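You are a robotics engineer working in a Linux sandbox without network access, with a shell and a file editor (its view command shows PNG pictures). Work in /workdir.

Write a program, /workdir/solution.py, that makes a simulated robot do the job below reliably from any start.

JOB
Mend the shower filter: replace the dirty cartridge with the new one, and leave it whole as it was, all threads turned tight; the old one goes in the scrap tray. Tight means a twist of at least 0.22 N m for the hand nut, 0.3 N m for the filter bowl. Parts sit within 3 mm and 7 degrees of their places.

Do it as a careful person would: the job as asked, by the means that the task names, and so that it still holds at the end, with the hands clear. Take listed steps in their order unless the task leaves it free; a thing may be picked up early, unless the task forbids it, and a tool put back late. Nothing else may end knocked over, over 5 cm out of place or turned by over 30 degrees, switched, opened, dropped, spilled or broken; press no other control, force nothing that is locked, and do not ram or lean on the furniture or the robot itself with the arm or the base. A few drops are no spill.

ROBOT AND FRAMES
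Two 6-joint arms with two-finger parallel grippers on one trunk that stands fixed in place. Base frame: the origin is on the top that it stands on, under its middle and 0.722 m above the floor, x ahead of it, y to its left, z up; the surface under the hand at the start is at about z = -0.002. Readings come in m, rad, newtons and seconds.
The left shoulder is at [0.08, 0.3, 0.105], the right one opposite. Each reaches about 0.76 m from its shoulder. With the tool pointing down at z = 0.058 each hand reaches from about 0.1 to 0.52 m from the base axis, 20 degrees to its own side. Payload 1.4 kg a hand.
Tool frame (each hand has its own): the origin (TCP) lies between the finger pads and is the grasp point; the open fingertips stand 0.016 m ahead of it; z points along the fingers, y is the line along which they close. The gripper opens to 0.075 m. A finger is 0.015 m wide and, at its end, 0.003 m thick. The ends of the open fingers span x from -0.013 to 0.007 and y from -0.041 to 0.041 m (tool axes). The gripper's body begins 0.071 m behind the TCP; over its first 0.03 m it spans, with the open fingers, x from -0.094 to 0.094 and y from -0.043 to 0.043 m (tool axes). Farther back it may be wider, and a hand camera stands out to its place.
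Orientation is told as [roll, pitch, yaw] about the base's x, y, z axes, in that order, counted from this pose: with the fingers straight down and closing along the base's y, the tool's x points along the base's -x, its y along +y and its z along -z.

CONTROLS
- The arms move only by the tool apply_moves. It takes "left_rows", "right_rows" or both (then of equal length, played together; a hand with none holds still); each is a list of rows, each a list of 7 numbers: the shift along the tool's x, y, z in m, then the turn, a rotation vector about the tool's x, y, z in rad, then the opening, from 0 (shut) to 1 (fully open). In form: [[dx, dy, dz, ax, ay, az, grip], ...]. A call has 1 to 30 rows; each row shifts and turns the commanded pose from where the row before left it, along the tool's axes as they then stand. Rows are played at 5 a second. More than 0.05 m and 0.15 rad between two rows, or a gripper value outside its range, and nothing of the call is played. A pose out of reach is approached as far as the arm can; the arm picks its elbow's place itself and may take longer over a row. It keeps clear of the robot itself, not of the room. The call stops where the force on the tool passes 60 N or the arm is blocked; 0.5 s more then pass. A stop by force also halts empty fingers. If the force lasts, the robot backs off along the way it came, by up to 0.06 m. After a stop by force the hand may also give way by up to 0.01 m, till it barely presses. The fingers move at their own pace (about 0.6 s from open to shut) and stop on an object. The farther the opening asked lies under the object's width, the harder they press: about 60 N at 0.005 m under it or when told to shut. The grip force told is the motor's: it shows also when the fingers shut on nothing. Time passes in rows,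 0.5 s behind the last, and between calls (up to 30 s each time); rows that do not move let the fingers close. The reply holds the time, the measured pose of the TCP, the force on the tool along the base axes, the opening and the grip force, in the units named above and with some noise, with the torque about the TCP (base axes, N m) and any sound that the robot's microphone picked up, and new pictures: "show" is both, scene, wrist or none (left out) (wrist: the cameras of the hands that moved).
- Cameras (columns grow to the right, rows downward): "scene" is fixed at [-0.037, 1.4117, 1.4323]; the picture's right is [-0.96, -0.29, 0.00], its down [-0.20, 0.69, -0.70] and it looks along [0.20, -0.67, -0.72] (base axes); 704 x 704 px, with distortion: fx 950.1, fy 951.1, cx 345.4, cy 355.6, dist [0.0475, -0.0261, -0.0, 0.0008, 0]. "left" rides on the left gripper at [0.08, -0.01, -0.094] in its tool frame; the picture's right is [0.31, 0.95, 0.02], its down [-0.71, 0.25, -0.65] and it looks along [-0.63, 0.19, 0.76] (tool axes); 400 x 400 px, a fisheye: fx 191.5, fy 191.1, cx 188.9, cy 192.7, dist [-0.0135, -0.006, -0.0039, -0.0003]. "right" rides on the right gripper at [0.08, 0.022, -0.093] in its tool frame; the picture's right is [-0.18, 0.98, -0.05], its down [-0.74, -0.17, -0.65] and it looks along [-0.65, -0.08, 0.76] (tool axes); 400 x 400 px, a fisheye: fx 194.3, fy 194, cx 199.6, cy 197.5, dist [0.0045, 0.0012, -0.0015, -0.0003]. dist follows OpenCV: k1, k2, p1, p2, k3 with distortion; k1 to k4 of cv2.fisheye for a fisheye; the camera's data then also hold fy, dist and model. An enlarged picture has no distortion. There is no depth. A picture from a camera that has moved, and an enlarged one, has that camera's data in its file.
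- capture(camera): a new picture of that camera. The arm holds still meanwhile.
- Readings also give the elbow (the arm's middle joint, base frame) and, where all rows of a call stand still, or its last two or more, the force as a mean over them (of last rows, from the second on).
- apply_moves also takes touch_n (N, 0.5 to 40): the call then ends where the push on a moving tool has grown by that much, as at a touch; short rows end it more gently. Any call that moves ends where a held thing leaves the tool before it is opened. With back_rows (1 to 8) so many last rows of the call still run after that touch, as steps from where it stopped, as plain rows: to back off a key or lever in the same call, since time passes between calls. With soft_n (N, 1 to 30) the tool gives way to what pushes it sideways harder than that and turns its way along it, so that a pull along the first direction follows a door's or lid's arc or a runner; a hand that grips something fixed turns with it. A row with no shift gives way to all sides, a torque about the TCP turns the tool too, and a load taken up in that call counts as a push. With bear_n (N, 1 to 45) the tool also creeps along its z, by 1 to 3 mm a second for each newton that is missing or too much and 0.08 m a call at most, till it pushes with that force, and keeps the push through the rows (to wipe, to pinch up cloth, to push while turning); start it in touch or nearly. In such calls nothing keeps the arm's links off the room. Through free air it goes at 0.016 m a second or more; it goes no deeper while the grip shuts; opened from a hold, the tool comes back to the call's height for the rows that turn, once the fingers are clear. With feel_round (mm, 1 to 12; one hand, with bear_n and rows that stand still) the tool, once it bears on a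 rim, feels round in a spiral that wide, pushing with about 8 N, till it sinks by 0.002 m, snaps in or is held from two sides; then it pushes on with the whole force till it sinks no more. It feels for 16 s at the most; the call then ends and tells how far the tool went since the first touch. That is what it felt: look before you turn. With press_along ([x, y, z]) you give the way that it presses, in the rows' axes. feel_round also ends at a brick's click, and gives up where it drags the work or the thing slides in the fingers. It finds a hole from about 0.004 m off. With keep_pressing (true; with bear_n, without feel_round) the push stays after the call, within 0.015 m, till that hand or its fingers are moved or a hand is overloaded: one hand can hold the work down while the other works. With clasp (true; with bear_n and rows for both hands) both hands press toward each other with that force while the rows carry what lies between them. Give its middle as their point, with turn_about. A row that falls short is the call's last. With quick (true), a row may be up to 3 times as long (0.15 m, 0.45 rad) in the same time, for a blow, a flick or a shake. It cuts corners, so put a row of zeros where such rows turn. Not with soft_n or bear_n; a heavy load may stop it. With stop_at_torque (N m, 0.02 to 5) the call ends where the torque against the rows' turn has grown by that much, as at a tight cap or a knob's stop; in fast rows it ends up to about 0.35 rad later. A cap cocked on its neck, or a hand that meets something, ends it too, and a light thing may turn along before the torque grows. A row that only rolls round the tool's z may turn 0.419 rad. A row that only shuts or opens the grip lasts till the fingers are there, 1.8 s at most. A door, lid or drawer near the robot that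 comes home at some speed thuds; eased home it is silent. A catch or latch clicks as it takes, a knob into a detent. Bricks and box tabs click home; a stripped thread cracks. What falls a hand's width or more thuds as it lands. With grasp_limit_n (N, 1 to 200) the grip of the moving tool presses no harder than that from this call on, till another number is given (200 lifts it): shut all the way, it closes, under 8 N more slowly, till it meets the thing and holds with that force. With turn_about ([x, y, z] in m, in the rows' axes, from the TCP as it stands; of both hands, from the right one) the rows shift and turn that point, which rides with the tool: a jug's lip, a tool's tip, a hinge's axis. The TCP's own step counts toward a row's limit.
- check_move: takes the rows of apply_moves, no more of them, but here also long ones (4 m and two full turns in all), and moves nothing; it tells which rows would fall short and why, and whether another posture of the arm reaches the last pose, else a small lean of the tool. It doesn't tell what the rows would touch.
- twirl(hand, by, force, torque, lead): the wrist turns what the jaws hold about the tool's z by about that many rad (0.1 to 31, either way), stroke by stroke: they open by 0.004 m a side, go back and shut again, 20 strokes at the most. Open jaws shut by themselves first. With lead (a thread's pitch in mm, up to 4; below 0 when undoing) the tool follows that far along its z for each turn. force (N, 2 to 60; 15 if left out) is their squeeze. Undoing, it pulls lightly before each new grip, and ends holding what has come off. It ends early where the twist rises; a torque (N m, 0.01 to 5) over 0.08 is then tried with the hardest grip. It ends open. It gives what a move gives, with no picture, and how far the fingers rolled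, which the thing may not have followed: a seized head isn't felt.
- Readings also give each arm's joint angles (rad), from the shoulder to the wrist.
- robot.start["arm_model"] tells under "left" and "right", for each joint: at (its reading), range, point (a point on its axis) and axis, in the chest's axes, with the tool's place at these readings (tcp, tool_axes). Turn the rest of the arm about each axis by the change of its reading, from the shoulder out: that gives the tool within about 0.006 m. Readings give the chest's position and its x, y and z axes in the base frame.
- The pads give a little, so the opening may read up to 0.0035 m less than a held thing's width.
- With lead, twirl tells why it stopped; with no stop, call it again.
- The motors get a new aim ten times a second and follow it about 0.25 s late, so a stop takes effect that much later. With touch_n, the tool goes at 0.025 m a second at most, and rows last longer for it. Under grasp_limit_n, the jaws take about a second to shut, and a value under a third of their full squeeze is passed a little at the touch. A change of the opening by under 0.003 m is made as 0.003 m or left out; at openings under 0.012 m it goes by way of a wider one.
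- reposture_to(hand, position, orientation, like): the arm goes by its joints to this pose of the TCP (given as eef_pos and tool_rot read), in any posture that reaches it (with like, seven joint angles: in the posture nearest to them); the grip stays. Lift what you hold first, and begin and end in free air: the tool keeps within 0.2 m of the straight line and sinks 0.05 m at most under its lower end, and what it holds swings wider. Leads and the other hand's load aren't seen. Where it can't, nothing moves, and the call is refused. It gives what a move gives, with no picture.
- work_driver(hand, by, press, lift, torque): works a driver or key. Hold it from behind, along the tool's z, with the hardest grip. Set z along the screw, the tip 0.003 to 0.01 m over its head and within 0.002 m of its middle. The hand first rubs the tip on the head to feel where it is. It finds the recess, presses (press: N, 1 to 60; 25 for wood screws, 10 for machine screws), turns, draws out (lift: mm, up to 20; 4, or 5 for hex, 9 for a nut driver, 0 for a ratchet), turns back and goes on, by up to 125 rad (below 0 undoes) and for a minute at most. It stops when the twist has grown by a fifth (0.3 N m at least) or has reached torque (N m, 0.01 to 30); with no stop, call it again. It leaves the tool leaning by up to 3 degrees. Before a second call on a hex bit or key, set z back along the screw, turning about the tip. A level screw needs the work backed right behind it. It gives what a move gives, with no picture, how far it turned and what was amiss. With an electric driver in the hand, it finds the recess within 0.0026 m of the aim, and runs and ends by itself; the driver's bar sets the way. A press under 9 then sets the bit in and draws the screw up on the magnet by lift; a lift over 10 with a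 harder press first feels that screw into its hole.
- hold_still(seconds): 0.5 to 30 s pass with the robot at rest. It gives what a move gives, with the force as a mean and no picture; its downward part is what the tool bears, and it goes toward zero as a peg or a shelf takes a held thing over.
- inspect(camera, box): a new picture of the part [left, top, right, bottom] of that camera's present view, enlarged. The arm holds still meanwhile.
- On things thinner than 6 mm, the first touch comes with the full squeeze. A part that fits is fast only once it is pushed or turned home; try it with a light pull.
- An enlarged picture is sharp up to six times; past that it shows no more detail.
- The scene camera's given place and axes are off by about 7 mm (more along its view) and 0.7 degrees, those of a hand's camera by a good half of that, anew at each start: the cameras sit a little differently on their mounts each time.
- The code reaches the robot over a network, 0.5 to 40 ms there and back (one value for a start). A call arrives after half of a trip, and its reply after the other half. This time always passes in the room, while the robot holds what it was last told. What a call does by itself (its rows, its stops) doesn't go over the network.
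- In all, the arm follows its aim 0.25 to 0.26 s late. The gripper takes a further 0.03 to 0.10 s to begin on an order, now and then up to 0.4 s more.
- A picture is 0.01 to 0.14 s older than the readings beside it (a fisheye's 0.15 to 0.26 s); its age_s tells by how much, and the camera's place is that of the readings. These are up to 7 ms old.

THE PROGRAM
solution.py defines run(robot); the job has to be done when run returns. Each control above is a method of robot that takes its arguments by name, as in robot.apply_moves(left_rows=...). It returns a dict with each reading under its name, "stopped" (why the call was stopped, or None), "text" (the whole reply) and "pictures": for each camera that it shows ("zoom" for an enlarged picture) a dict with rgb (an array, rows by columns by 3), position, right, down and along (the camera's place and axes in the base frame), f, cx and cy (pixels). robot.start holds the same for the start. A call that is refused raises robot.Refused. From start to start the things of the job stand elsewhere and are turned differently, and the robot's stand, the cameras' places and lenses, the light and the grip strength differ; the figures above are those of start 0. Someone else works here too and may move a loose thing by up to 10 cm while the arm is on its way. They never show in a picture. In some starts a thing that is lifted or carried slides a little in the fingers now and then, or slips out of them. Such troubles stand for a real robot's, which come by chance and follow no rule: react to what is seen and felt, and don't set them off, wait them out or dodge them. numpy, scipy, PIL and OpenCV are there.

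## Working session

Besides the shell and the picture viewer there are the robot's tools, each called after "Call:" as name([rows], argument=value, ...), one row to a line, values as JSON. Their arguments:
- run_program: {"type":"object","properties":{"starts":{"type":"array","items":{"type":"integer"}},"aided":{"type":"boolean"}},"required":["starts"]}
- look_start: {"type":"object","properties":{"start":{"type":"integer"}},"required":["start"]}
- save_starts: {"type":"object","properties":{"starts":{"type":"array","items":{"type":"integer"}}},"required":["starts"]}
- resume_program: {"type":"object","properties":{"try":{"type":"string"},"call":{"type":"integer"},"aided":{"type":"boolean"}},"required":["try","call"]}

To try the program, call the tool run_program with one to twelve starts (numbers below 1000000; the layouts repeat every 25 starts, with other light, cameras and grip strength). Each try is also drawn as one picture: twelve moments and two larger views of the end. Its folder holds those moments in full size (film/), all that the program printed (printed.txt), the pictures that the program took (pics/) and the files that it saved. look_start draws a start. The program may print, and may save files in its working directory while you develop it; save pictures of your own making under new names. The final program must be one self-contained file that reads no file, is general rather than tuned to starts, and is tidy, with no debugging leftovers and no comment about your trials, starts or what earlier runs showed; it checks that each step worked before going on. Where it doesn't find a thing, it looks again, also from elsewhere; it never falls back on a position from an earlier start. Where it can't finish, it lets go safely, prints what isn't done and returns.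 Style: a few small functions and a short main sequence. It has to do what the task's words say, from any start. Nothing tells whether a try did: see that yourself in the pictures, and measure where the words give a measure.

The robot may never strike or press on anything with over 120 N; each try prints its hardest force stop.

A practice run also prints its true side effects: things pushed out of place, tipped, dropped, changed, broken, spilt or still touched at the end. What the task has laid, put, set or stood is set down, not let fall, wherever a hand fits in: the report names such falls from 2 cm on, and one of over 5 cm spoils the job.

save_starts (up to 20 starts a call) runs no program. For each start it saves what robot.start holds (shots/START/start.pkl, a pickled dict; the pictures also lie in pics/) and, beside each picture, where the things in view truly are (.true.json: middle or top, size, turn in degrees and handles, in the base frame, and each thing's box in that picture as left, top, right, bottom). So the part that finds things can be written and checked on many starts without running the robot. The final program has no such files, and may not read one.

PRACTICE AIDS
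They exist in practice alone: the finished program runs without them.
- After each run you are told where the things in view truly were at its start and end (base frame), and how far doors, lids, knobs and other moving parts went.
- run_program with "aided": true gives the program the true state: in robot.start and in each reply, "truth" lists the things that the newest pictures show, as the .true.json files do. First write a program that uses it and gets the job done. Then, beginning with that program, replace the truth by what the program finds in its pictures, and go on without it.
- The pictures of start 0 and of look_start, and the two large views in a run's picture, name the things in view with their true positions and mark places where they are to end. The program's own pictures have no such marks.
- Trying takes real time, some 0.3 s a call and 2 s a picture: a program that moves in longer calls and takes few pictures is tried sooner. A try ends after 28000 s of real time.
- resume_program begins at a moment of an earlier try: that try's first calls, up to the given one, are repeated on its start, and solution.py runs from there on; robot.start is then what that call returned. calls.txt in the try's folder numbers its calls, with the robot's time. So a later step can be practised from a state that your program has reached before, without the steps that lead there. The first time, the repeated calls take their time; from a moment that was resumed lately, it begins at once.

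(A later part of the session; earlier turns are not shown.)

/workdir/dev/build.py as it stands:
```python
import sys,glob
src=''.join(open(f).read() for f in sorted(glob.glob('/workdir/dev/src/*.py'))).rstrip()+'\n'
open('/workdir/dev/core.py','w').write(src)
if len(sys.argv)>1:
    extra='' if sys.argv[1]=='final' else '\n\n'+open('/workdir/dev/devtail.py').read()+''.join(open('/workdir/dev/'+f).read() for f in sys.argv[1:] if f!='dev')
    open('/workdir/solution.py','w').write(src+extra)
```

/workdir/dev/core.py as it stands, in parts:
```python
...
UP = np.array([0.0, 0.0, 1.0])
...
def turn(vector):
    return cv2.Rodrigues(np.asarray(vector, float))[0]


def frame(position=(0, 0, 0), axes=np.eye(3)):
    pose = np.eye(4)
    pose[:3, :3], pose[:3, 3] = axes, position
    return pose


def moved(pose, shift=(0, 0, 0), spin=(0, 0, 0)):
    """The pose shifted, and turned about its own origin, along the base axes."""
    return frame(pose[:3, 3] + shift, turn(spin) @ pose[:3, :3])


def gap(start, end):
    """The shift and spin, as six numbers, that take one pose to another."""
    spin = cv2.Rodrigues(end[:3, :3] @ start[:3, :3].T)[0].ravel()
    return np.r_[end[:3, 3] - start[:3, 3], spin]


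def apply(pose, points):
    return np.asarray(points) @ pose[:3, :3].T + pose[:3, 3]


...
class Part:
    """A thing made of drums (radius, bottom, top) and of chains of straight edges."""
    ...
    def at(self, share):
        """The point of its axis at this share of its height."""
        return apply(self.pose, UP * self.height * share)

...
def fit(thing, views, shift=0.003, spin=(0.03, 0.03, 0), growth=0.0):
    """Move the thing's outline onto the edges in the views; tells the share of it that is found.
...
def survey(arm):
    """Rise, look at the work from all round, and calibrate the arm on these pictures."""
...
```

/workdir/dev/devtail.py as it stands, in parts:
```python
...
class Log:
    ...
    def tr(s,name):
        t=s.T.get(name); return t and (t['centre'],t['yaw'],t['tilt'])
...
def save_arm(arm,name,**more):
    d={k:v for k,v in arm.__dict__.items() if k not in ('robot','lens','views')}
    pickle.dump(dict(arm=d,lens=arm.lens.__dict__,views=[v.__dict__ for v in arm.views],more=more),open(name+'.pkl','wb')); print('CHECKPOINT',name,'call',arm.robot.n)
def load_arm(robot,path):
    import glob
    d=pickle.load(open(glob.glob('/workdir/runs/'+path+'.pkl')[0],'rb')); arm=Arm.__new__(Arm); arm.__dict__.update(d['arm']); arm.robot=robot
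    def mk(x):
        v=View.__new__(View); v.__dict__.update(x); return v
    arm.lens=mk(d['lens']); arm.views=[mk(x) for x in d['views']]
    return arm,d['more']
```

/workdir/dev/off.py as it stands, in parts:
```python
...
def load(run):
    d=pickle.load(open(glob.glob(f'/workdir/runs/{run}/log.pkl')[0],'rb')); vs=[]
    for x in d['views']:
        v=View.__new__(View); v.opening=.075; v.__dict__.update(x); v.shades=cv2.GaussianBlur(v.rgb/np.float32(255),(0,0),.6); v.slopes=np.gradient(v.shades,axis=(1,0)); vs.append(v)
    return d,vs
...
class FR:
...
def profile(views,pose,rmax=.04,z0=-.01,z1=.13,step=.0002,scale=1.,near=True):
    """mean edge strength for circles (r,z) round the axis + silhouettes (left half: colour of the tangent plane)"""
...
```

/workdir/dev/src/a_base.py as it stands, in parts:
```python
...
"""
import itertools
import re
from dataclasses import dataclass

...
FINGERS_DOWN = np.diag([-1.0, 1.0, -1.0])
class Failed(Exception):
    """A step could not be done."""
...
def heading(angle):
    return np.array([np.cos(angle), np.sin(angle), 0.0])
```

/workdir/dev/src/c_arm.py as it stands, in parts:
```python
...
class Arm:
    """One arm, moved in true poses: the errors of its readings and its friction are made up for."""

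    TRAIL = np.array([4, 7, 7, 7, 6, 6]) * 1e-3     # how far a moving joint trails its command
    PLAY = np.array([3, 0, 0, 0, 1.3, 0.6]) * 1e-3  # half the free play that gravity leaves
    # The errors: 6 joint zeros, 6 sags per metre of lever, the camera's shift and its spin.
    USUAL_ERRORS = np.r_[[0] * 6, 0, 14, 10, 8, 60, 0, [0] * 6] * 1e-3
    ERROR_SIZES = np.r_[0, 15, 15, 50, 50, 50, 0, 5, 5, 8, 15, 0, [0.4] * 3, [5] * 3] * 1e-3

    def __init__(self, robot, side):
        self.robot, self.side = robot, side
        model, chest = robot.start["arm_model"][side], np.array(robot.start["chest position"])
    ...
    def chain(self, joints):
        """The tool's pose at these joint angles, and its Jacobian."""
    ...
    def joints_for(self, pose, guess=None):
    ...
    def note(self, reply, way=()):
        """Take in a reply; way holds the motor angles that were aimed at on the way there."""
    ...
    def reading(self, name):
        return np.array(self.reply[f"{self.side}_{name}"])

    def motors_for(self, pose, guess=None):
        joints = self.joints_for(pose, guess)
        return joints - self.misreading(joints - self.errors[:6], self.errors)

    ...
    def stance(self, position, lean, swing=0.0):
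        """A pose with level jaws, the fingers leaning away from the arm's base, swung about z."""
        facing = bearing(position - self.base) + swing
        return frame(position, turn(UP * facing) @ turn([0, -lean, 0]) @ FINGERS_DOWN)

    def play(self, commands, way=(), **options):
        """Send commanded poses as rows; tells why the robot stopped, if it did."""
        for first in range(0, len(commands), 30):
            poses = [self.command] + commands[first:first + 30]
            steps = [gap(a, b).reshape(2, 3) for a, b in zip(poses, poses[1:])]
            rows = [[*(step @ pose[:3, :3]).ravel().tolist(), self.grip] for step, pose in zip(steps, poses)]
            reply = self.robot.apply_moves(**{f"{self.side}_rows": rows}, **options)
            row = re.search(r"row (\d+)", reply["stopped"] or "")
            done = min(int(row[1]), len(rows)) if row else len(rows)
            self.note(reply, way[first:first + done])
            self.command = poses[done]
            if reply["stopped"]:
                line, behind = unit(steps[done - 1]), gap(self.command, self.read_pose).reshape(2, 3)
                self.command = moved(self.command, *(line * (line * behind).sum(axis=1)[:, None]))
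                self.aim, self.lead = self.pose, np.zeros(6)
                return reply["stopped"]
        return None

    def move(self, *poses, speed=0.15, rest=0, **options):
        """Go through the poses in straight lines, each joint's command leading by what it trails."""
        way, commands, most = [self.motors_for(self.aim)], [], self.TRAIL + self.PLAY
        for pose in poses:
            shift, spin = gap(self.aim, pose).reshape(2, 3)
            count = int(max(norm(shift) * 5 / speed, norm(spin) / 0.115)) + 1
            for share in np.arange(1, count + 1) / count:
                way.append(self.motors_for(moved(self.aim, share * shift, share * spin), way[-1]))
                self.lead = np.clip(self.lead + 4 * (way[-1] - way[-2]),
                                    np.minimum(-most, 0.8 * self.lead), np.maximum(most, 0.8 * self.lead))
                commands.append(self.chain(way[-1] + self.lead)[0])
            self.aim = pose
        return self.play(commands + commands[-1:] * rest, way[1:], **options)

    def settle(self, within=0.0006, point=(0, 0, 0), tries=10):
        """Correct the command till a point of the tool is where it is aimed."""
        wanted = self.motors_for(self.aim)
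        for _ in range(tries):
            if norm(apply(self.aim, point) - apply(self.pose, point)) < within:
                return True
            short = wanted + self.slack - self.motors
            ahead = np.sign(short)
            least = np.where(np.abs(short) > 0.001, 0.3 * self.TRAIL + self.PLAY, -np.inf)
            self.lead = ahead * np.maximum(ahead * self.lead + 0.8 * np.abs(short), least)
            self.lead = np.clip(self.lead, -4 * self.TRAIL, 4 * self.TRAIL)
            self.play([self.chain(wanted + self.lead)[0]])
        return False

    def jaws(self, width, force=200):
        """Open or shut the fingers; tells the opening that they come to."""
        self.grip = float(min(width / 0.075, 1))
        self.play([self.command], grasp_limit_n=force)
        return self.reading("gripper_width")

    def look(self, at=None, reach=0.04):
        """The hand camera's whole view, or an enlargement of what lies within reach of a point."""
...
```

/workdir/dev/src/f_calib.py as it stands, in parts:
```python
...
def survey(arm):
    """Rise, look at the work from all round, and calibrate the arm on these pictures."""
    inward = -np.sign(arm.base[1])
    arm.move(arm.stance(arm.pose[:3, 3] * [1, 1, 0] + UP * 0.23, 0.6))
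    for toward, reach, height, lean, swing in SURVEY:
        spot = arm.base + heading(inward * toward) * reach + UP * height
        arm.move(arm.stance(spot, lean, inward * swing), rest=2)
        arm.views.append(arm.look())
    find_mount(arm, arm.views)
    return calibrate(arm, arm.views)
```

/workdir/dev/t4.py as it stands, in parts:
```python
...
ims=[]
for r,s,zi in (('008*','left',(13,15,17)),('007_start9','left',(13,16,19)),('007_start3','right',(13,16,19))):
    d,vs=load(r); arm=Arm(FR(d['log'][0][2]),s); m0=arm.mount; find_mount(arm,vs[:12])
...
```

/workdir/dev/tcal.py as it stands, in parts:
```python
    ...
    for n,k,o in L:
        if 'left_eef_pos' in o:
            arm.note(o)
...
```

View /workdir/dev/m1.png

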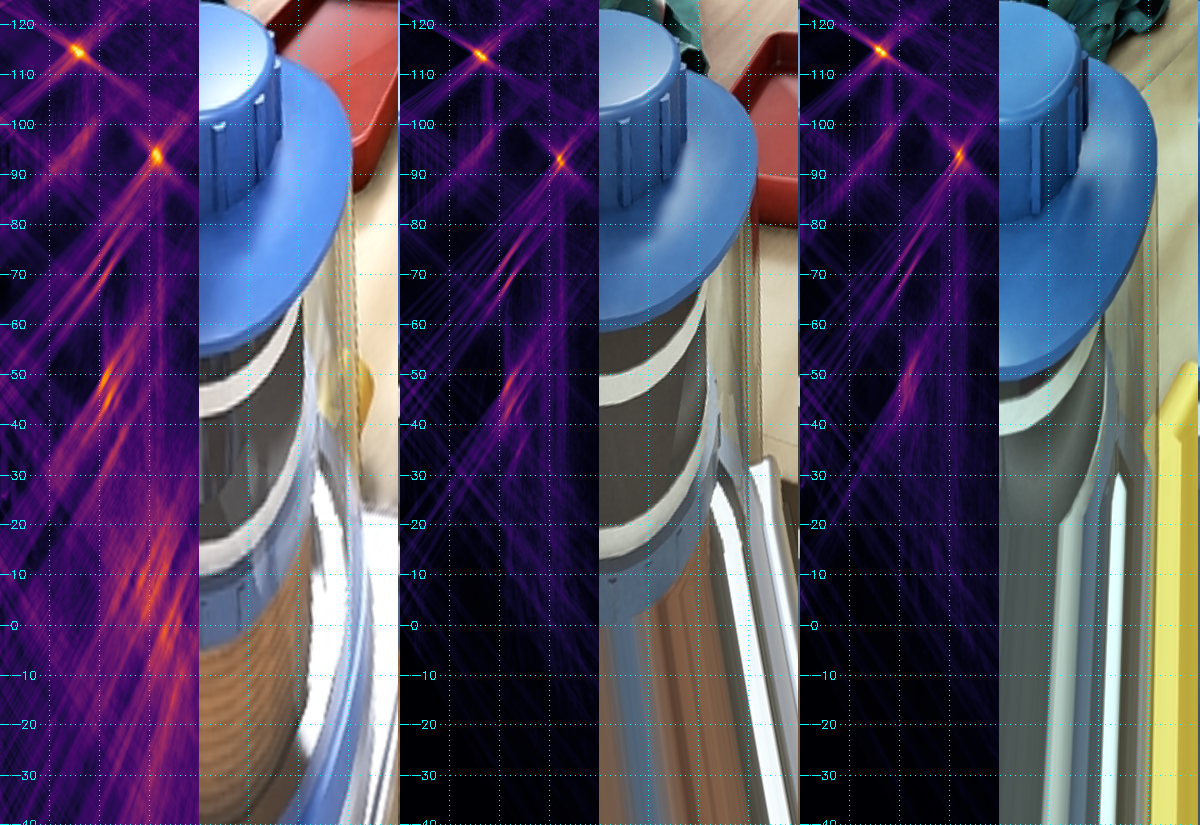

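```bash
cd /workdir/dev
python3 - <<'EOF'
p='/workdir/dev/src/c_arm.py'; s=open(p).read()
a=s.index("    def settle("); b=s.index("    def jaws(")
s=s[:a]+'''    def settle(self, within=0.001, point=(0, 0, 0), tries=6):
        """In free air, correct the command till a point of the tool is where it is aimed."""
        wanted, most = self.motors_for(self.aim), self.TRAIL + self.PLAY
        for _ in range(tries):
            if norm((apply(self.aim, point) - apply(self.pose, point)) * [1, 1, 0.6]) < within:
                return True
            short = wanted + self.slack - self.motors
            ahead = np.sign(short)
            least = np.where(np.abs(short) > 0.0015, 0.6 * self.TRAIL + self.PLAY, -np.inf)
            lead = ahead * np.maximum(ahead * self.lead + 0.6 * np.abs(short), least)
            self.play([self.chain(wanted + lead)[0]])
            self.lead = np.clip(lead, -1.2 * most, 1.2 * most)
            self.command = self.chain(wanted + self.lead)[0]
            self.drift = getattr(self, "drift", 0) + lead - self.lead
        return False

'''+s[b:]
s=s.replace("np.array([4, 7, 7, 7, 6, 6])","np.array([4, 8, 9, 7, 5, 5])")
open(p,'w').write(s)
EOF
cat > h1.py <<'EOF'
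TIP=np.array([-.001,0,.015])
def hold(arm,p,lean,swing=0): return arm.stance(p,lean,swing)@frame(-TIP)
def show(arm,tag,*names):
    r=arm.robot; print(r.n,tag,'F',arm.reading('ft_force'),'Tz',arm.reading('ft_torque')[2],'w',arm.reading('gripper_width'),'lag',(gap(arm.pose,arm.aim)*1e3).round(1),*[r.tr(n) for n in names])
def swing(arm,p,lean,a,b,**k): return arm.move(*[hold(arm,p,lean,s) for s in np.linspace(a,b,int(abs(b-a)/.11)+2)[1:]],**k)
BOWL=[(.0318,.0928,.094),(.0166,.099,.1143)]
EOF
cat > e2.py <<'EOF'
@dev
def run(robot):
    c=np.array(robot.T['filter bowl']['centre']); top=c*[1,1,0]+UP*robot.T['filter bowl']['foot_top_z'][1]
    arm=Arm(robot,'left' if c[1]>0 else 'right')
    m,n,sd=survey(arm); print(m*191,n,(arm.errors*1e3).round(1))
    b=Part('bowl',BOWL,frame(top-UP*.1145))
    z=[]
    for sw in (-.8,.8,0):
        arm.move(arm.stance(top+UP*.045,.55 if sw else .4,sw),rest=2); arm.views.append(arm.look()); z.append(arm.look(top-UP*.02,.05))
    print(fit(b,z,.006,(.0,.0,0),.03),b.at(1),b.scale,top)
    knob=b.at(1)-UP*.009; lean=.2; N=('filter bowl','filter head')
    arm.jaws(.052,30)
    arm.move(hold(arm,knob+UP*.02,.3,-1.1))
    arm.move(hold(arm,knob,lean,-1.1),speed=.05); arm.settle(); show(arm,'at',*N)
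    for k in range(9):
        arm.grip=0; arm.play([arm.command])
        swing(arm,knob-UP*.003,lean,-1.1,1.1); show(arm,'turned',*N)
        arm.move(hold(arm,knob+UP*.001,lean,1.09))
        arm.grip=.7; arm.play([arm.command]); swing(arm,knob,lean,1.09,-1.1); show(arm,'  back',N[0]); arm.settle()
        v=arm.look(knob,.04); q=fit(b,[v],.002,(0,0,0)); print('  fit',round(q,2),b.at(1),(getattr(arm,'drift',0)*1e3)); knob=b.at(1)-UP*.009
        save_arm(arm,f'cp{k}',b=b.__dict__)
EOF
python3 build.py h1.py e2.py
```

```text
(no output)
```

Call:
run_program(starts=[12], aided=true)

```text
start 12: the program ran to its end; ended at 170 s after 104 calls; force stops 0; side effects: none; picture: runs/010_start12/film.png
truly, at the start (base frame, m): new cartridge middle [0.304, -0.242, 0.024], turned 19.0 degrees; spacer disc middle [0.338, 0.207, 0.081], turned -97.0 degrees; carbon block middle [0.338, 0.207, 0.101], turned -97.0 degrees; filter bowl middle [0.338, 0.207, 0.099], turned -97.0 degrees; dirty cartridge middle [0.338, 0.207, 0.057], turned -97.0 degrees; scrap tray top [0.386, 0.019, 0.009], turned 83.0 degrees; filter head middle [0.338, 0.207, 0.065], turned -97.0 degrees; folded yellow t-shirt middle [0.563, -0.258, 0.029], turned 84.0 degrees; folded red t-shirt middle [0.553, -0.25, 0.008], turned 82.0 degrees; linen tray middle [0.557, -0.255, -0.001], turned 83.0 degrees; service board middle [0.328, 0.128, 0.002], turned -97.0 degrees; blue dish middle [0.517, -0.436, 0.002], turned 91.0 degrees; filter leaflet middle [0.619, 0.464, 0.126], turned -97.0 degrees; cedar block middle [0.639, 0.194, 0.011], turned -59.0 degrees; scrap tray middle [0.386, 0.019, 0.017], turned 83.0 degrees; teal t-shirt middle [0.567, 0.003, 0.025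], its own corners (two of the hem, then the upper outer ends) [[0.645, 0.003, -0.005], [0.584, -0.007, -0.006], [0.555, 0.096, -0.006], [0.623, -0.074, -0.006]], the middle of its top edge [0.493, 0.048, -0.001], 20% lying open
truly, at the end (base frame, m): new cartridge middle [0.304, -0.242, 0.024], turned 19.0 degrees; spacer disc middle [0.337, 0.207, 0.081], turned -97.0 degrees; carbon block middle [0.337, 0.207, 0.101], turned -103.0 degrees; hand nut middle [0.337, 0.207, 0.123], turned 58.0 degrees; filter bowl middle [0.338, 0.207, 0.105], turned -42.0 degrees; dirty cartridge middle [0.338, 0.208, 0.057], turned -97.0 degrees; scrap tray top [0.386, 0.019, 0.009], turned 83.0 degrees; filter head middle [0.337, 0.207, 0.065], turned -96.0 degrees; service board middle [0.328, 0.128, 0.002], turned -97.0 degrees; folded yellow t-shirt middle [0.563, -0.258, 0.029], turned 84.0 degrees; folded red t-shirt middle [0.553, -0.25, 0.008], turned 82.0 degrees; linen tray middle [0.557, -0.255, -0.001], turned 83.0 degrees; blue dish middle [0.517, -0.436, 0.002], turned 91.0 degrees; scrap tray middle [0.386, 0.019, 0.017], turned 83.0 degrees; cedar block middle [0.639, 0.194, 0.011], turned -59.0 degrees; teal t-shirt middle [0.567, 0.003, 0.025], its own corners (two of the hem, then the upper outer ends) [[0.645, 0.003, -0.005], [0.584, -0.007, -0.006], [0.555, 0.096, -0.006], [0.623, -0.074, -0.006]], the middle of its top edge [0.493, 0.048, -0.001], 20% lying open
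```

```bash
cd /workdir; cat $(ls -d runs/* | tail -1)/out.txt | cut -c1-260
```

```text
0.2918963775223937 2660 [  0.   13.5   5.1 -33.7  27.9 -22.1   0.   20.7  12.7  13.   49.    0.    0.3  -0.    0.1   6.3  -0.6   0.3]
0.48424973688063355 [0.3452 0.2106 0.1517] 1.0247292647518675 [0.338 0.207 0.159]
38 at F [ 1.6 -0.5  1.5] Tz -0.06 w 0.0521 lag [-0.4  0.7  1.  -1.9  0.   3.7] ([0.338, 0.207, 0.099], -97.0, 0) ([0.338, 0.207, 0.065], -97.0, 0)
40 turned F [-1.6 -0.3  1.7] Tz -0.09 w 0.034 lag [  0.1  -4.2  -2.4 -24.4   4.6  17.4] ([0.337, 0.21, 0.101], 28.0, 2) ([0.337, 0.209, 0.067], -96.0, 2)
43   back F [-1.7  0.1 -1.5] Tz 0.07 w 0.0528 lag [ 0.5 -0.9  0.5 -4.3 -4.3 -1.6] ([0.338, 0.207, 0.099], 29.0, 0)
  fit 0.48 [0.3464 0.2116 0.1523] [1.7047 0.     0.     0.     0.9352 1.421 ]
CHECKPOINT cp0 call 45
47 turned F [ 0.4 -1.6  5.6] Tz -0.12 w 0.0337 lag [  1.   -4.9  -4.8 -16.4  12.9  18.8] ([0.337, 0.211, 0.102], 154.0, 2) ([0.337, 0.209, 0.067], -96.0, 2)
50   back F [-4.1  0.5 -3.4] Tz 0.03 w 0.0528 lag [ 0.8 -1.5  1.  -4.1 -0.3 -2.3] ([0.338, 0.207, 0.1], 155.0, 0)
  fit 0.52 [0.3458 0.2124 0.1531] [ 1.7047  0.5547 -3.0958  0.4213 -0.1029  1.421 ]
CHECKPOINT cp1 call 52
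54 turned F [ 1.2 -1.4  4.4] Tz -0.1 w 0.0337 lag [  1.5  -4.1  -4.3 -11.4   8.1  21. ] ([0.337, 0.211, 0.103], -80.0, 3) ([0.337, 0.21, 0.067], -96.0, 3)
57   back F [ 0.   1.4 -0.1] Tz 0.03 w 0.0528 lag [ 1.2 -2.4  0.3 -2.3  1.  -5.4] ([0.337, 0.207, 0.101], -79.0, 0)
  fit 0.56 [0.3455 0.2127 0.1543] [  5.4855   7.3699 -12.5163   1.944   -0.3794   1.421 ]
CHECKPOINT cp2 call 60
62 turned F [-1.8 -0.9  3.4] Tz -0.1 w 0.0337 lag [  2.2  -3.6  -4.3 -14.9   7.4  23.9] ([0.337, 0.211, 0.104], 46.0, 3) ([0.337, 0.21, 0.067], -96.0, 3)
65   back F [-4.   0.8 -3.8] Tz 0.05 w 0.0528 lag [-0.2 -1.5 -0.5 -3.2  4.7  3.2] ([0.337, 0.207, 0.101], 47.0, 0)
  fit 0.54 [0.3455 0.2132 0.1551] [  6.3933   8.5517 -12.5163   1.944   -2.77     1.9493]
CHECKPOINT cp3 call 68
70 turned F [-1.5 -0.1  0.7] Tz -0.13 w 0.0337 lag [  1.   -3.2  -4.5 -11.5   9.6  19.4] ([0.337, 0.211, 0.104], 173.0, 3) ([0.337, 0.21, 0.067], -96.0, 3)
73   back F [-2.2  0.4 -0.9] Tz 0.07 w 0.0528 lag [ 1.  -1.9 -0.2  2.   3.6  6.5] ([0.337, 0.207, 0.102], 173.0, 0)
  fit 0.56 [0.3455 0.2135 0.156 ] [ 10.4087  13.616  -18.2405   1.944   -2.77     4.9626]
CHECKPOINT cp4 call 76
78 turned F [-1.2 -1.4  4.8] Tz -0.14 w 0.0337 lag [ 1.7 -2.2 -3.9 -9.4  7.4 29.5] ([0.337, 0.211, 0.105], -62.0, 2) ([0.337, 0.21, 0.067], -96.0, 2)
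81   back F [-0.7 -0.1 -1.9] Tz 0.06 w 0.0525 lag [-0.2 -1.1  0.1 -3.5  6.6  4.7] ([0.337, 0.207, 0.103], -61.0, 0)
  fit 0.54 [0.3456 0.2136 0.1567] [ 10.4087  18.3169 -22.3477   3.6624  -4.4471   4.9626]
CHECKPOINT cp5 call 84
86 turned F [ 1.  -0.4  4.5] Tz -0.15 w 0.0337 lag [ 0.7 -2.8 -4.4 -9.3  7.4 22.7] ([0.337, 0.211, 0.105], 64.0, 3) ([0.337, 0.21, 0.067], -96.0, 3)
89   back F [-3.9  1.  -2.2] Tz 0.03 w 0.0525 lag [-0.2  0.  -0.6  2.3  2.8  5. ] ([0.337, 0.207, 0.104], 65.0, 0)
  fit 0.54 [0.3456 0.213  0.1577] [ 10.4087  18.3169 -22.3477   3.6624  -4.4471   4.9626]
CHECKPOINT cp6 call 90
92 turned F [-1.4  0.4  0.7] Tz -0.09 w 0.0337 lag [  1.3  -3.   -4.2 -12.8   8.   27.5] ([0.337, 0.211, 0.106], -170.0, 2) ([0.337, 0.209, 0.067], -96.0, 2)
95   back F [-2.6  0.1 -1.2] Tz 0.03 w 0.0525 lag [ 0.2 -2.  -0.9 -2.4  0.9  1.4] ([0.337, 0.207, 0.104], -169.0, 0)
  fit 0.56 [0.3457 0.2134 0.1583] [ 11.8487  18.3169 -22.3477   3.6624  -4.4471   4.9626]
CHECKPOINT cp7 call 97
99 turned F [-2.6  0.9  1.3] Tz -0.06 w 0.0337 lag [ 3.3 -2.3 -4.3 -2.2  5.  18.9] ([0.336, 0.21, 0.106], -44.0, 3) ([0.337, 0.207, 0.065], -96.0, 0)
102   back F [-3.8  0.8 -2.6] Tz 0.05 w 0.0525 lag [ 0.6 -0.9  0.4 -0.8  8.1  6.3] ([0.338, 0.207, 0.105], -42.0, 0)
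  fit 0.56 [0.3459 0.2134 0.1585] [ 11.8487  23.0585 -28.4782   7.651   -4.7686   4.9626]
CHECKPOINT cp8 call 104
real time 295 cpu 4
```

```bash
cd /workdir/dev
cat > e4.py <<'EOF'
@dev
def run(robot):
    arm,more=load_arm(robot,'010*/cp3'); b=Part(**more['b']); knob=b.at(1)-UP*.011-[0,.002,0]; N=('filter bowl','filter head')
    swing(arm,knob,.2,-1.1,0); arm.settle(); arm.lead*=0; arm.play([arm.chain(arm.motors)[0]]); ref=arm.command
    def rows(r): arm.note(robot.apply_moves(left_rows=r)); return (gap(ref,arm.read_pose)*1e3).round(1)
    dn=(ref[:3,:3].T@(-UP*.001))
    def z(mm,g): return rows([[*(dn*mm),0,0,0,g]])
    def probe(tag):
        a=[]
        for i in range(2):
            z(-12,.7); a.append(z(12,.7))
        print(tag,np.mean(a,0))
    probe('start')
    for i in range(3): z(0,0); z(0,.7); z(-12,.7); z(12,.7)
    probe('3 x shut/open')
    for i in range(2):
        print(z(0,0)); print(z(10,0),arm.reading('ft_force')); q=arm.joints_for(moved(ref,-UP*.01))
        rows([[0]*7]*8); J=arm.chain(arm.motors)[1]; print('lag',(q-arm.motors)*1e3,'F',arm.reading('mean force'),'Jz',J[2]); print(z(-10,0)); print(z(0,.7))
        probe('press, back, open')
    print(z(0,0)); print(rows([[0,0,0,0,0,0,0]])); print(rows([[0,.004,0,0,0,0,0]])); print(z(0,.7)); print(arm.reply['text'][-300:]); rows([[0,-.004,0,0,0,0,.7]]); probe('side, open')
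    sp=(ref[:3,:3].T@(UP*.1))
    for i in range(2):
        z(0,0); print(rows([[0,0,0,*sp,0]]*8)); print(z(0,.7)); rows([[0,0,0,*-sp,.7]]*8); probe('stroke')
    for i in range(2):
        print(rows([[0,0,0,*sp,.7]]*10)); rows([[0,0,0,*-sp,.7]]*20);rows([[0,0,0,*sp,.7]]*10); probe('open stroke')
EOF
python3 build.py h1.py e4.py
```

```text
(no output)
```

Call:
resume_program(try="010_start12", call=68, aided=true)

```text
start 12: the program ran to its end; ended at 192 s after 79 calls; force stops 0; side effects: none; picture: runs/011_start12/film.png
truly, at the start (base frame, m): new cartridge middle [0.304, -0.242, 0.024], turned 19.0 degrees; spacer disc middle [0.338, 0.207, 0.081], turned -97.0 degrees; carbon block middle [0.338, 0.207, 0.101], turned -97.0 degrees; filter bowl middle [0.338, 0.207, 0.099], turned -97.0 degrees; dirty cartridge middle [0.338, 0.207, 0.057], turned -97.0 degrees; scrap tray top [0.386, 0.019, 0.009], turned 83.0 degrees; filter head middle [0.338, 0.207, 0.065], turned -97.0 degrees; folded yellow t-shirt middle [0.563, -0.258, 0.029], turned 84.0 degrees; folded red t-shirt middle [0.553, -0.25, 0.008], turned 82.0 degrees; linen tray middle [0.557, -0.255, -0.001], turned 83.0 degrees; service board middle [0.328, 0.128, 0.002], turned -97.0 degrees; blue dish middle [0.517, -0.436, 0.002], turned 91.0 degrees; filter leaflet middle [0.619, 0.464, 0.126], turned -97.0 degrees; cedar block middle [0.639, 0.194, 0.011], turned -59.0 degrees; scrap tray middle [0.386, 0.019, 0.017], turned 83.0 degrees; teal t-shirt middle [0.567, 0.003, 0.025], its own corners (two of the hem, then the upper outer ends) [[0.645, 0.003, -0.005], [0.584, -0.007, -0.006], [0.555, 0.096, -0.006], [0.623, -0.074, -0.006]], the middle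 of its top edge [0.493, 0.048, -0.001], 20% lying open
truly, at the end (base frame, m): new cartridge middle [0.304, -0.242, 0.024], turned 19.0 degrees; spacer disc middle [0.337, 0.207, 0.081], turned -97.0 degrees; carbon block middle [0.337, 0.208, 0.101], turned -99.0 degrees; hand nut middle [0.337, 0.207, 0.123], turned 57.0 degrees; filter bowl middle [0.337, 0.207, 0.102], turned 135.0 degrees; dirty cartridge middle [0.337, 0.208, 0.057], turned -97.0 degrees; scrap tray top [0.386, 0.019, 0.009], turned 83.0 degrees; filter head middle [0.337, 0.207, 0.065], turned -97.0 degrees; service board middle [0.328, 0.128, 0.002], turned -97.0 degrees; folded yellow t-shirt middle [0.563, -0.258, 0.029], turned 84.0 degrees; folded red t-shirt middle [0.553, -0.25, 0.008], turned 82.0 degrees; linen tray middle [0.557, -0.255, -0.001], turned 83.0 degrees; blue dish middle [0.517, -0.436, 0.002], turned 91.0 degrees; scrap tray middle [0.386, 0.019, 0.017], turned 83.0 degrees; teal t-shirt middle [0.567, 0.003, 0.025], its own corners (two of the hem, then the upper outer ends) [[0.645, 0.003, -0.005], [0.584, -0.007, -0.006], [0.555, 0.096, -0.006], [0.623, -0.074, -0.006]], the middle of its top edge [0.493, 0.048, -0.001], 20% lying open; cedar block middle [0.639, 0.194, 0.011], turned -59.0 degrees
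```

```bash
cd /workdir; cat $(ls -d runs/* | tail -1)/out.txt | cut -c1-260; sed -n '66,69p' runs/010_start12/calls.txt | cut -c1-150
```

```text
start [ 0.6  -0.2   1.   -2.45 -1.4  -2.4 ]
3 x shut/open [-0.65  0.3   1.15 -1.55 -0.05 -2.8 ]
[-0.5  0.5  0.7 -2.2 -0.4 -5.4]
[ -0.8  -0.6   0.   -7.1 -20.8  -7.2] [0.8 0.6 6.8]
lag [ -1.8512  17.0302  21.741  -16.8919   1.7033   5.1168] F [ 1.04 -0.1   7.33] Jz [-0.     -0.2663 -0.2578 -0.0088 -0.0051  0.0013]
[ -0.7  -0.3   0.4  -6.1 -13.9  -7.4]
[ -0.6  -0.3   0.5  -6.1 -13.9  -7.4]
press, back, open [-0.1   0.25  2.75 -3.3  -7.9  -5.2 ]
[-1.1  0.3  1.3 -0.9  0.3 -5.2]
[ -1.    0.5   0.8  -6.4 -14.8  -5.4] [ 1.5 -1.4  7.7]
lag [  1.439   13.0676  29.2371 -26.4476   3.0558   6.3606] F [ 1.38 -0.62  7.73] Jz [-0.     -0.2658 -0.2562 -0.0074 -0.0053  0.0014]
[ -1.1   0.7   1.1  -4.6 -12.2  -5.2]
[ -1.1   0.7   1.1  -4.9 -13.2  -5.2]
press, back, open [ -0.15  -1.     4.5   -4.5  -10.15  -8.3 ]
[-0.4 -0.8  2.5 -2.9 -6.4 -5.2]
[-0.4 -0.8  2.5 -2.9 -6.4 -5.2]
[ 0.2  0.4  2.3 -4.8 -5.9 -7.6]
[ 0.9  2.5  2.4 -5.1 -6.9 -2.6]
749
right_gripper_force: 0.1
right_joint angles: [0.01, 0.443, 0.0, 1.288, 1.428, 1.564, 0.009]
right_elbow: [0.193, -0.2991, 0.3441]
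left joints allow a turn about the tool's z of: [2.094, -2.094]
chest position: [0.0001, -0.0, 0.1051]
chest axes: [[1.0, 0.0, 0.0], [0.0, 1.0, 0.0], [0.0, 0.0, 1.0]]
side, open [-0.9   1.2   0.75 -3.4  -1.1  -5.6 ]
[ -0.9  -1.5  -0.8   3.9   1.4 770.8]
[ -0.4  -0.8  -0.6   0.5   4.2 782.2]
stroke [ 0.15  3.2   1.5   5.1  -3.55  3.2 ]
[  0.5  -1.    0.3   5.6  -5.6 762. ]
[  0.8  -1.2   0.1   2.4  -3.9 782.4]
stroke [ 0.8  1.5  2.3  3.1 -8.7  3.6]
[  1.8  -2.1  -0.3  -7.1  -5.8 984.4]
open stroke [ -0.35  -0.55   0.6   -4.85   0.9  -15.  ]
[  0.9  -1.7   0.4  -6.1   4.  984. ]
open stroke [ -0.5   -1.85  -0.65  -4.05   0.15 -16.3 ]
real time 126 cpu 1
66 101.4 s apply_moves
67 102.2 s apply_moves
68 102.3 s inspect
69 103.9 s apply_moves
```

```bash
cd /workdir/dev; cat > t2.py <<'EOF'
from off import *
def rep(d,side,f):
    arm=Arm(FR(d['log'][0][2]),side); cmd=arm.read_pose; out=[]
    for i,(n,k,o) in enumerate(d['log']):
        if n=='apply_moves' and side+'_rows' in k:
            for r in k[side+'_rows']: cmd=f(cmd,np.array(r))
            out.append(cmd[:3,3]-o[side+'_eef_pos'])
    return np.array(out)*1e3
F={'plain':lambda c,r:c@frame(r[:3],turn(r[3:6])),'round4':lambda c,r:c@frame(r[:3].round(4),turn(r[3:6].round(4))),'round3':lambda c,r:c@frame(r[:3].round(3),turn(r[3:6].round(3))),'mid':lambda c,r:c@frame(turn(r[3:6]/2)@r[:3],turn(r[3:6]))}
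for r,s in (('008*','left'),('010*','left'),('007_start9','left')):
    d,vs=load(r)
    for n,f in F.items():
        e=rep(d,s,f); print(r,n,*[x.mean(0).round(1) for x in np.array_split(e,5)])
EOF
python3 t2.py
```

```text
008* plain [ 0.  -1.   1.1] [-0.2 -1.7  0.2] [-0.5 -1.4  0.6] [-0.3 -2.5  1.9] [-0.3 -3.1  1.2]
008* round4 [ 0.1 -0.8  1. ] [-0.1 -1.3  0.2] [-0.2 -0.4  0.2] [ 0.2 -0.8  1.2] [ 0.2 -0.8  0.1]
008* round3 [2.2 2.9 1.1] [1.1 5.3 2.3] [-0.1  7.6  0.4] [-1.2  6.8 -1.8] [-3.2  4.8 -6.7]
008* mid [-19.5  -9.2  20.4] [-23.2 -11.5  24.4] [-22.4 -11.3  24.9] [-21.2 -12.2  26.7] [-20.6 -13.   26.3]
010* plain [ 0.2 -1.3  1.7] [ 0.4 -2.3  0.4] [ 1.9 -4.3 -0.2] [ 3.3 -5.9  0. ] [ 4.6 -7.2 -0.2]
010* round4 [ 0.5 -1.   1.4] [ 0.4 -1.4  0.1] [ 0.5 -1.5 -0.4] [ 1.1 -1.6  0. ] [ 1.4 -1.2 -0.1]
010* round3 [ 0.3  1.9 -0.8] [-2.   4.1 -0.9] [ 1.9  3.8 -5. ] [ 5.3  3.  -8.3] [  9.5   1.8 -13.5]
010* mid [-17.7  -8.7  18.8] [-22.9 -11.3  24.7] [-21.2 -12.9  24.2] [-19.4 -14.   24.5] [-17.5 -15.   24.3]
007_start9 plain [ 0.5 -0.8  1.4] [ 0.5 -0.7 -0.4] [ 2.3 -0.5  0.3] [ 1.5 -0.9  0.5] [ 1.4 -0.9 -0.4]
007_start9 round4 [ 0.5 -0.5  1.4] [ 0.6  0.1 -0.3] [2.2 0.4 0.6] [ 1.4 -0.   1. ] [1.3 0.1 0.3]
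007_start9 round3 [2.9 3.1 2.1] [ 4.2  6.8 -2.2] [ 6.5  6.6 -1.9] [3.4 6.9 0. ] [ 2.5  8.4 -1.4]
007_start9 mid [-25.3  -7.4  21. ] [-36.6 -10.9  23.5] [-37.  -11.9  24.3] [-38.9 -13.1  24.5] [-39.5 -13.2  23.8]
```

```bash
cd /workdir/dev
python3 - <<'EOF'
p='/workdir/dev/src/c_arm.py'; s=open(p).read()
a=s.index("    def play("); b=s.index("    def jaws(")
s=s[:a]+'''    def play(self, commands, way=(), **options):
        """Send commanded poses as rows, rounded as the robot rounds them."""
        for first in range(0, len(commands), 30):
            rows = []
            for command in commands[first:first + 30]:
                shift, spin = (gap(self.command, command).reshape(2, 3) @ self.command[:3, :3]).round(4)
                self.command = self.command @ frame(shift, turn(spin))
                rows.append([*shift.tolist(), *spin.tolist(), self.grip])
            self.note(self.robot.apply_moves(**{f"{self.side}_rows": rows}, **options), way[first:first + 30])
            if self.reply["stopped"]:
                self.command, self.aim, self.lead = self.read_pose, self.pose, np.zeros(6)
                raise Failed(f"the {self.side} arm was {self.reply['stopped']}")

    def anchor(self):
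        """In free air, give the robot the commanded pose outright, so that both count from there."""
        angles = Rotation.from_matrix(self.command[:3, :3] @ FINGERS_DOWN).as_euler("xyz")
        with contextlib.suppress(self.robot.Refused):
            self.note(self.robot.reposture_to(hand=self.side, position=self.command[:3, 3].tolist(),
                                              orientation=angles.tolist(), like=self.reading("joint angles").tolist()))

    def move(self, *poses, speed=0.15, press=0.0, rest=0):
        """Go through the poses in straight lines, pressing down with so many newtons.

        Each joint's command leads by what the joint trails, and by what it yields to the press."""
        way, commands, most = [self.motors_for(self.aim)], [], self.TRAIL + self.PLAY
        for pose in poses:
            shift, spin = gap(self.aim, pose).reshape(2, 3)
            count = int(max(norm(shift) * 5 / speed, norm(spin) / 0.11)) + 1
            for share in np.arange(1, count + 1) / count:
                way.append(self.motors_for(moved(self.aim, share * shift, share * spin), way[-1]))
                self.lead = np.clip(self.lead + 4 * (way[-1] - way[-2]),
                                    np.minimum(-most, 0.8 * self.lead), np.maximum(most, 0.8 * self.lead))
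                give = -press * self.chain(way[-1])[1][2] / self.STIFFNESS
                commands.append(self.chain(way[-1] + self.lead + give)[0])
            self.aim = pose
        self.play(commands + commands[-1:] * rest, way[1:])

    def settle(self, within=0.001, point=(0, 0, 0), tries=6):
        """In free air, correct the command till a point of the tool is where it is aimed."""
        wanted = self.motors_for(self.aim)
        for _ in range(tries):
            if norm((apply(self.aim, point) - apply(self.pose, point)) * [1, 1, 0.6]) < within:
                return True
            short = wanted + self.slack - self.motors
            ahead = np.sign(short)
            least = np.where(np.abs(short) > 0.0015, 0.5 * self.TRAIL + self.PLAY, -np.inf)
            self.lead = ahead * np.clip(ahead * self.lead + 0.6 * np.abs(short), least, 5 * self.TRAIL)
            self.play([self.chain(wanted + self.lead)[0]])
        return False

'''+s[b:]
s=s.replace("    PLAY = ","    STIFFNESS = np.array([80, 80, 80, 10, 10, 10])  # N m for each radian between command and joint\n    PLAY = ")
open(p,'w').write(s)
p='/workdir/dev/src/a_base.py'; s=open(p).read()
s=s.replace("import itertools\nimport re\n","import contextlib\nimport itertools\n")
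open(p,'w').write(s)
p='/workdir/dev/src/f_calib.py'; s=open(p).read()
s=s.replace("UP * 0.23, 0.6))\n","UP * 0.23, 0.6))\n    arm.anchor()\n")
open(p,'w').write(s)
EOF
cat > e5.py <<'EOF'
@dev
def run(robot):
    arm,more=load_arm(robot,'010*/cp8'); b=Part(**more['b']); N=('filter bowl','filter head'); top=b.at(1); s=1.05; b.scale=s; b.pose=frame(top-UP*b.height)
    arm.move(moved(arm.aim,UP*.012)); z=[]
    for sw in (-.8,.8,0):
        arm.move(arm.stance(top+UP*.045,.55 if sw else .4,sw),rest=2)
        if sw<0: arm.anchor(); arm.jaws(.075)
        z.append(arm.look(top-UP*.02,.05))
    print(fit(b,z,.004,(.0,.0,0)),b.at(1)); knob=b.at(1)-UP*.009; axis=knob*[1,1,0]; seat=.1517-.1143*s; board=seat-.032*s
    arm.jaws(.052); arm.move(hold(arm,knob+UP*.02,.45),hold(arm,knob,.45),speed=.05); arm.settle(); arm.jaws(0,30); show(arm,'shut',*N)
    for h in (.004,.008,.015,.05,.1):
        arm.move(hold(arm,knob+UP*h,.45),speed=.05); show(arm,f'lift {h}',*N); arm.look(axis+UP*.06,.06)
    yaw=np.radians(-97); along=-heading(yaw); across=heading(yaw+np.pi/2); mat=axis+along*.2+UP*board
    spot=mat+along*.05+across*.03
    arm.move(hold(arm,spot*[1,1,0]+UP*(knob[2]+.1),.45),hold(arm,spot+UP*(b.height-.009+.01),.45)); arm.settle(); show(arm,'over',N[0]); arm.look(spot+UP*.05,.07)
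    arm.move(moved(arm.aim,-UP*.01),speed=.02); show(arm,'down',N[0]); arm.move(arm.aim,press=3); show(arm,'press',N[0]); arm.move(arm.aim); arm.jaws(.06); arm.move(moved(arm.aim,UP*.06))
    nut=axis+UP*(seat+.087*s)
    for sw,l in ((.9,.3),(-.9,.3),(0,.8),(0,.1)):
        arm.move(arm.stance(nut+UP*.03,l,sw),rest=2); arm.look(nut-UP*.005,.025); arm.look(nut-UP*.04,.06)
    save_arm(arm,'cpA',axis=axis,seat=seat,board=board,mat=mat,along=along,across=across,spot=spot)
    N=('hand nut','carbon block','filter head'); p=nut-UP*.007; lean=.1
    arm.jaws(.045); arm.move(hold(arm,p+UP*.015,lean,-1.1),hold(arm,p,lean,-1.1),speed=.05); arm.settle(); show(arm,'at',*N)
    for k in range(14):
        arm.jaws(0,30); arm.move(arm.aim,press=2)
        if k==0:
            for a in (-1.05,-1,-.9): arm.move(hold(arm,p,lean,a),press=2); show(arm,'break',*N)
        swing(arm,p,lean,-1.1 if k else -.9,1.1,press=2); show(arm,'turned',*N)
        arm.move(hold(arm,p,lean,1.09))
        if k>3:
            arm.move(hold(arm,p+UP*.004,lean,1.09)); show(arm,'  pull',*N)
            if robot.T['hand nut']['foot_top_z'][0]>robot.T['filter head']['foot_top_z'][1]-.0005: break
            arm.move(hold(arm,p,lean,1.09))
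        arm.jaws(.045); swing(arm,p,lean,1.09,-1.1); p=nut-UP*.007+UP*(robot.T['hand nut']['centre'][2]-.123); arm.move(hold(arm,p,lean,-1.1)); arm.settle(); print('   ',robot.tr('hand nut'))
        arm.look(p,.025)
    arm.move(hold(arm,p+UP*.02,.15,1.09),speed=.03); arm.look(p,.03)
    save_arm(arm,'cpB',axis=axis,seat=seat,board=board,mat=mat,along=along,across=across,spot=spot,p=p)
EOF
python3 build.py h1.py e5.py
```

```text
(no output)
```

Call:
resume_program(try="010_start12", call=104, aided=true)

```text
start 12: the program ran to its end; ended at 444 s after 208 calls; force stops 0; side effects: filter nut is still touched; picture: runs/012_start12/film.png
truly, at the start (base frame, m): new cartridge middle [0.304, -0.242, 0.024], turned 19.0 degrees; spacer disc middle [0.338, 0.207, 0.081], turned -97.0 degrees; carbon block middle [0.338, 0.207, 0.101], turned -97.0 degrees; filter bowl middle [0.338, 0.207, 0.099], turned -97.0 degrees; dirty cartridge middle [0.338, 0.207, 0.057], turned -97.0 degrees; scrap tray top [0.386, 0.019, 0.009], turned 83.0 degrees; filter head middle [0.338, 0.207, 0.065], turned -97.0 degrees; folded yellow t-shirt middle [0.563, -0.258, 0.029], turned 84.0 degrees; folded red t-shirt middle [0.553, -0.25, 0.008], turned 82.0 degrees; linen tray middle [0.557, -0.255, -0.001], turned 83.0 degrees; service board middle [0.328, 0.128, 0.002], turned -97.0 degrees; blue dish middle [0.517, -0.436, 0.002], turned 91.0 degrees; filter leaflet middle [0.619, 0.464, 0.126], turned -97.0 degrees; cedar block middle [0.639, 0.194, 0.011], turned -59.0 degrees; scrap tray middle [0.386, 0.019, 0.017], turned 83.0 degrees; teal t-shirt middle [0.567, 0.003, 0.025], its own corners (two of the hem, then the upper outer ends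) [[0.645, 0.003, -0.005], [0.584, -0.007, -0.006], [0.555, 0.096, -0.006], [0.623, -0.074, -0.006]], the middle of its top edge [0.493, 0.048, -0.001], 20% lying open
truly, at the end (base frame, m): new cartridge middle [0.304, -0.242, 0.024], turned 19.0 degrees; spacer disc middle [0.337, 0.209, 0.081], turned -98.0 degrees; carbon block middle [0.337, 0.207, 0.101], turned -104.0 degrees; hand nut middle [0.337, 0.208, 0.147], turned 13.0 degrees; filter bowl middle [0.397, 0.448, 0.065], turned -1.0 degrees; dirty cartridge middle [0.337, 0.209, 0.057], turned -98.0 degrees; scrap tray top [0.386, 0.019, 0.009], turned 83.0 degrees; filter head middle [0.337, 0.208, 0.065], turned -97.0 degrees; service board middle [0.328, 0.128, 0.002], turned -97.0 degrees; folded yellow t-shirt middle [0.563, -0.258, 0.029], turned 84.0 degrees; folded red t-shirt middle [0.553, -0.25, 0.008], turned 82.0 degrees; linen tray middle [0.557, -0.255, -0.001], turned 83.0 degrees; blue dish middle [0.517, -0.436, 0.002], turned 91.0 degrees; scrap tray middle [0.386, 0.019, 0.017], turned 83.0 degrees; teal t-shirt middle [0.567, 0.003, 0.025], its own corners (two of the hem, then the upper outer ends) [[0.645, 0.003, -0.005], [0.584, -0.007, -0.006], [0.555, 0.096, -0.006], [0.623, -0.074, -0.006]], the middle of its top edge [0.493, 0.048, -0.001], 20% lying open; cedar block middle [0.639, 0.194, 0.011], turned -59.0 degrees
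```

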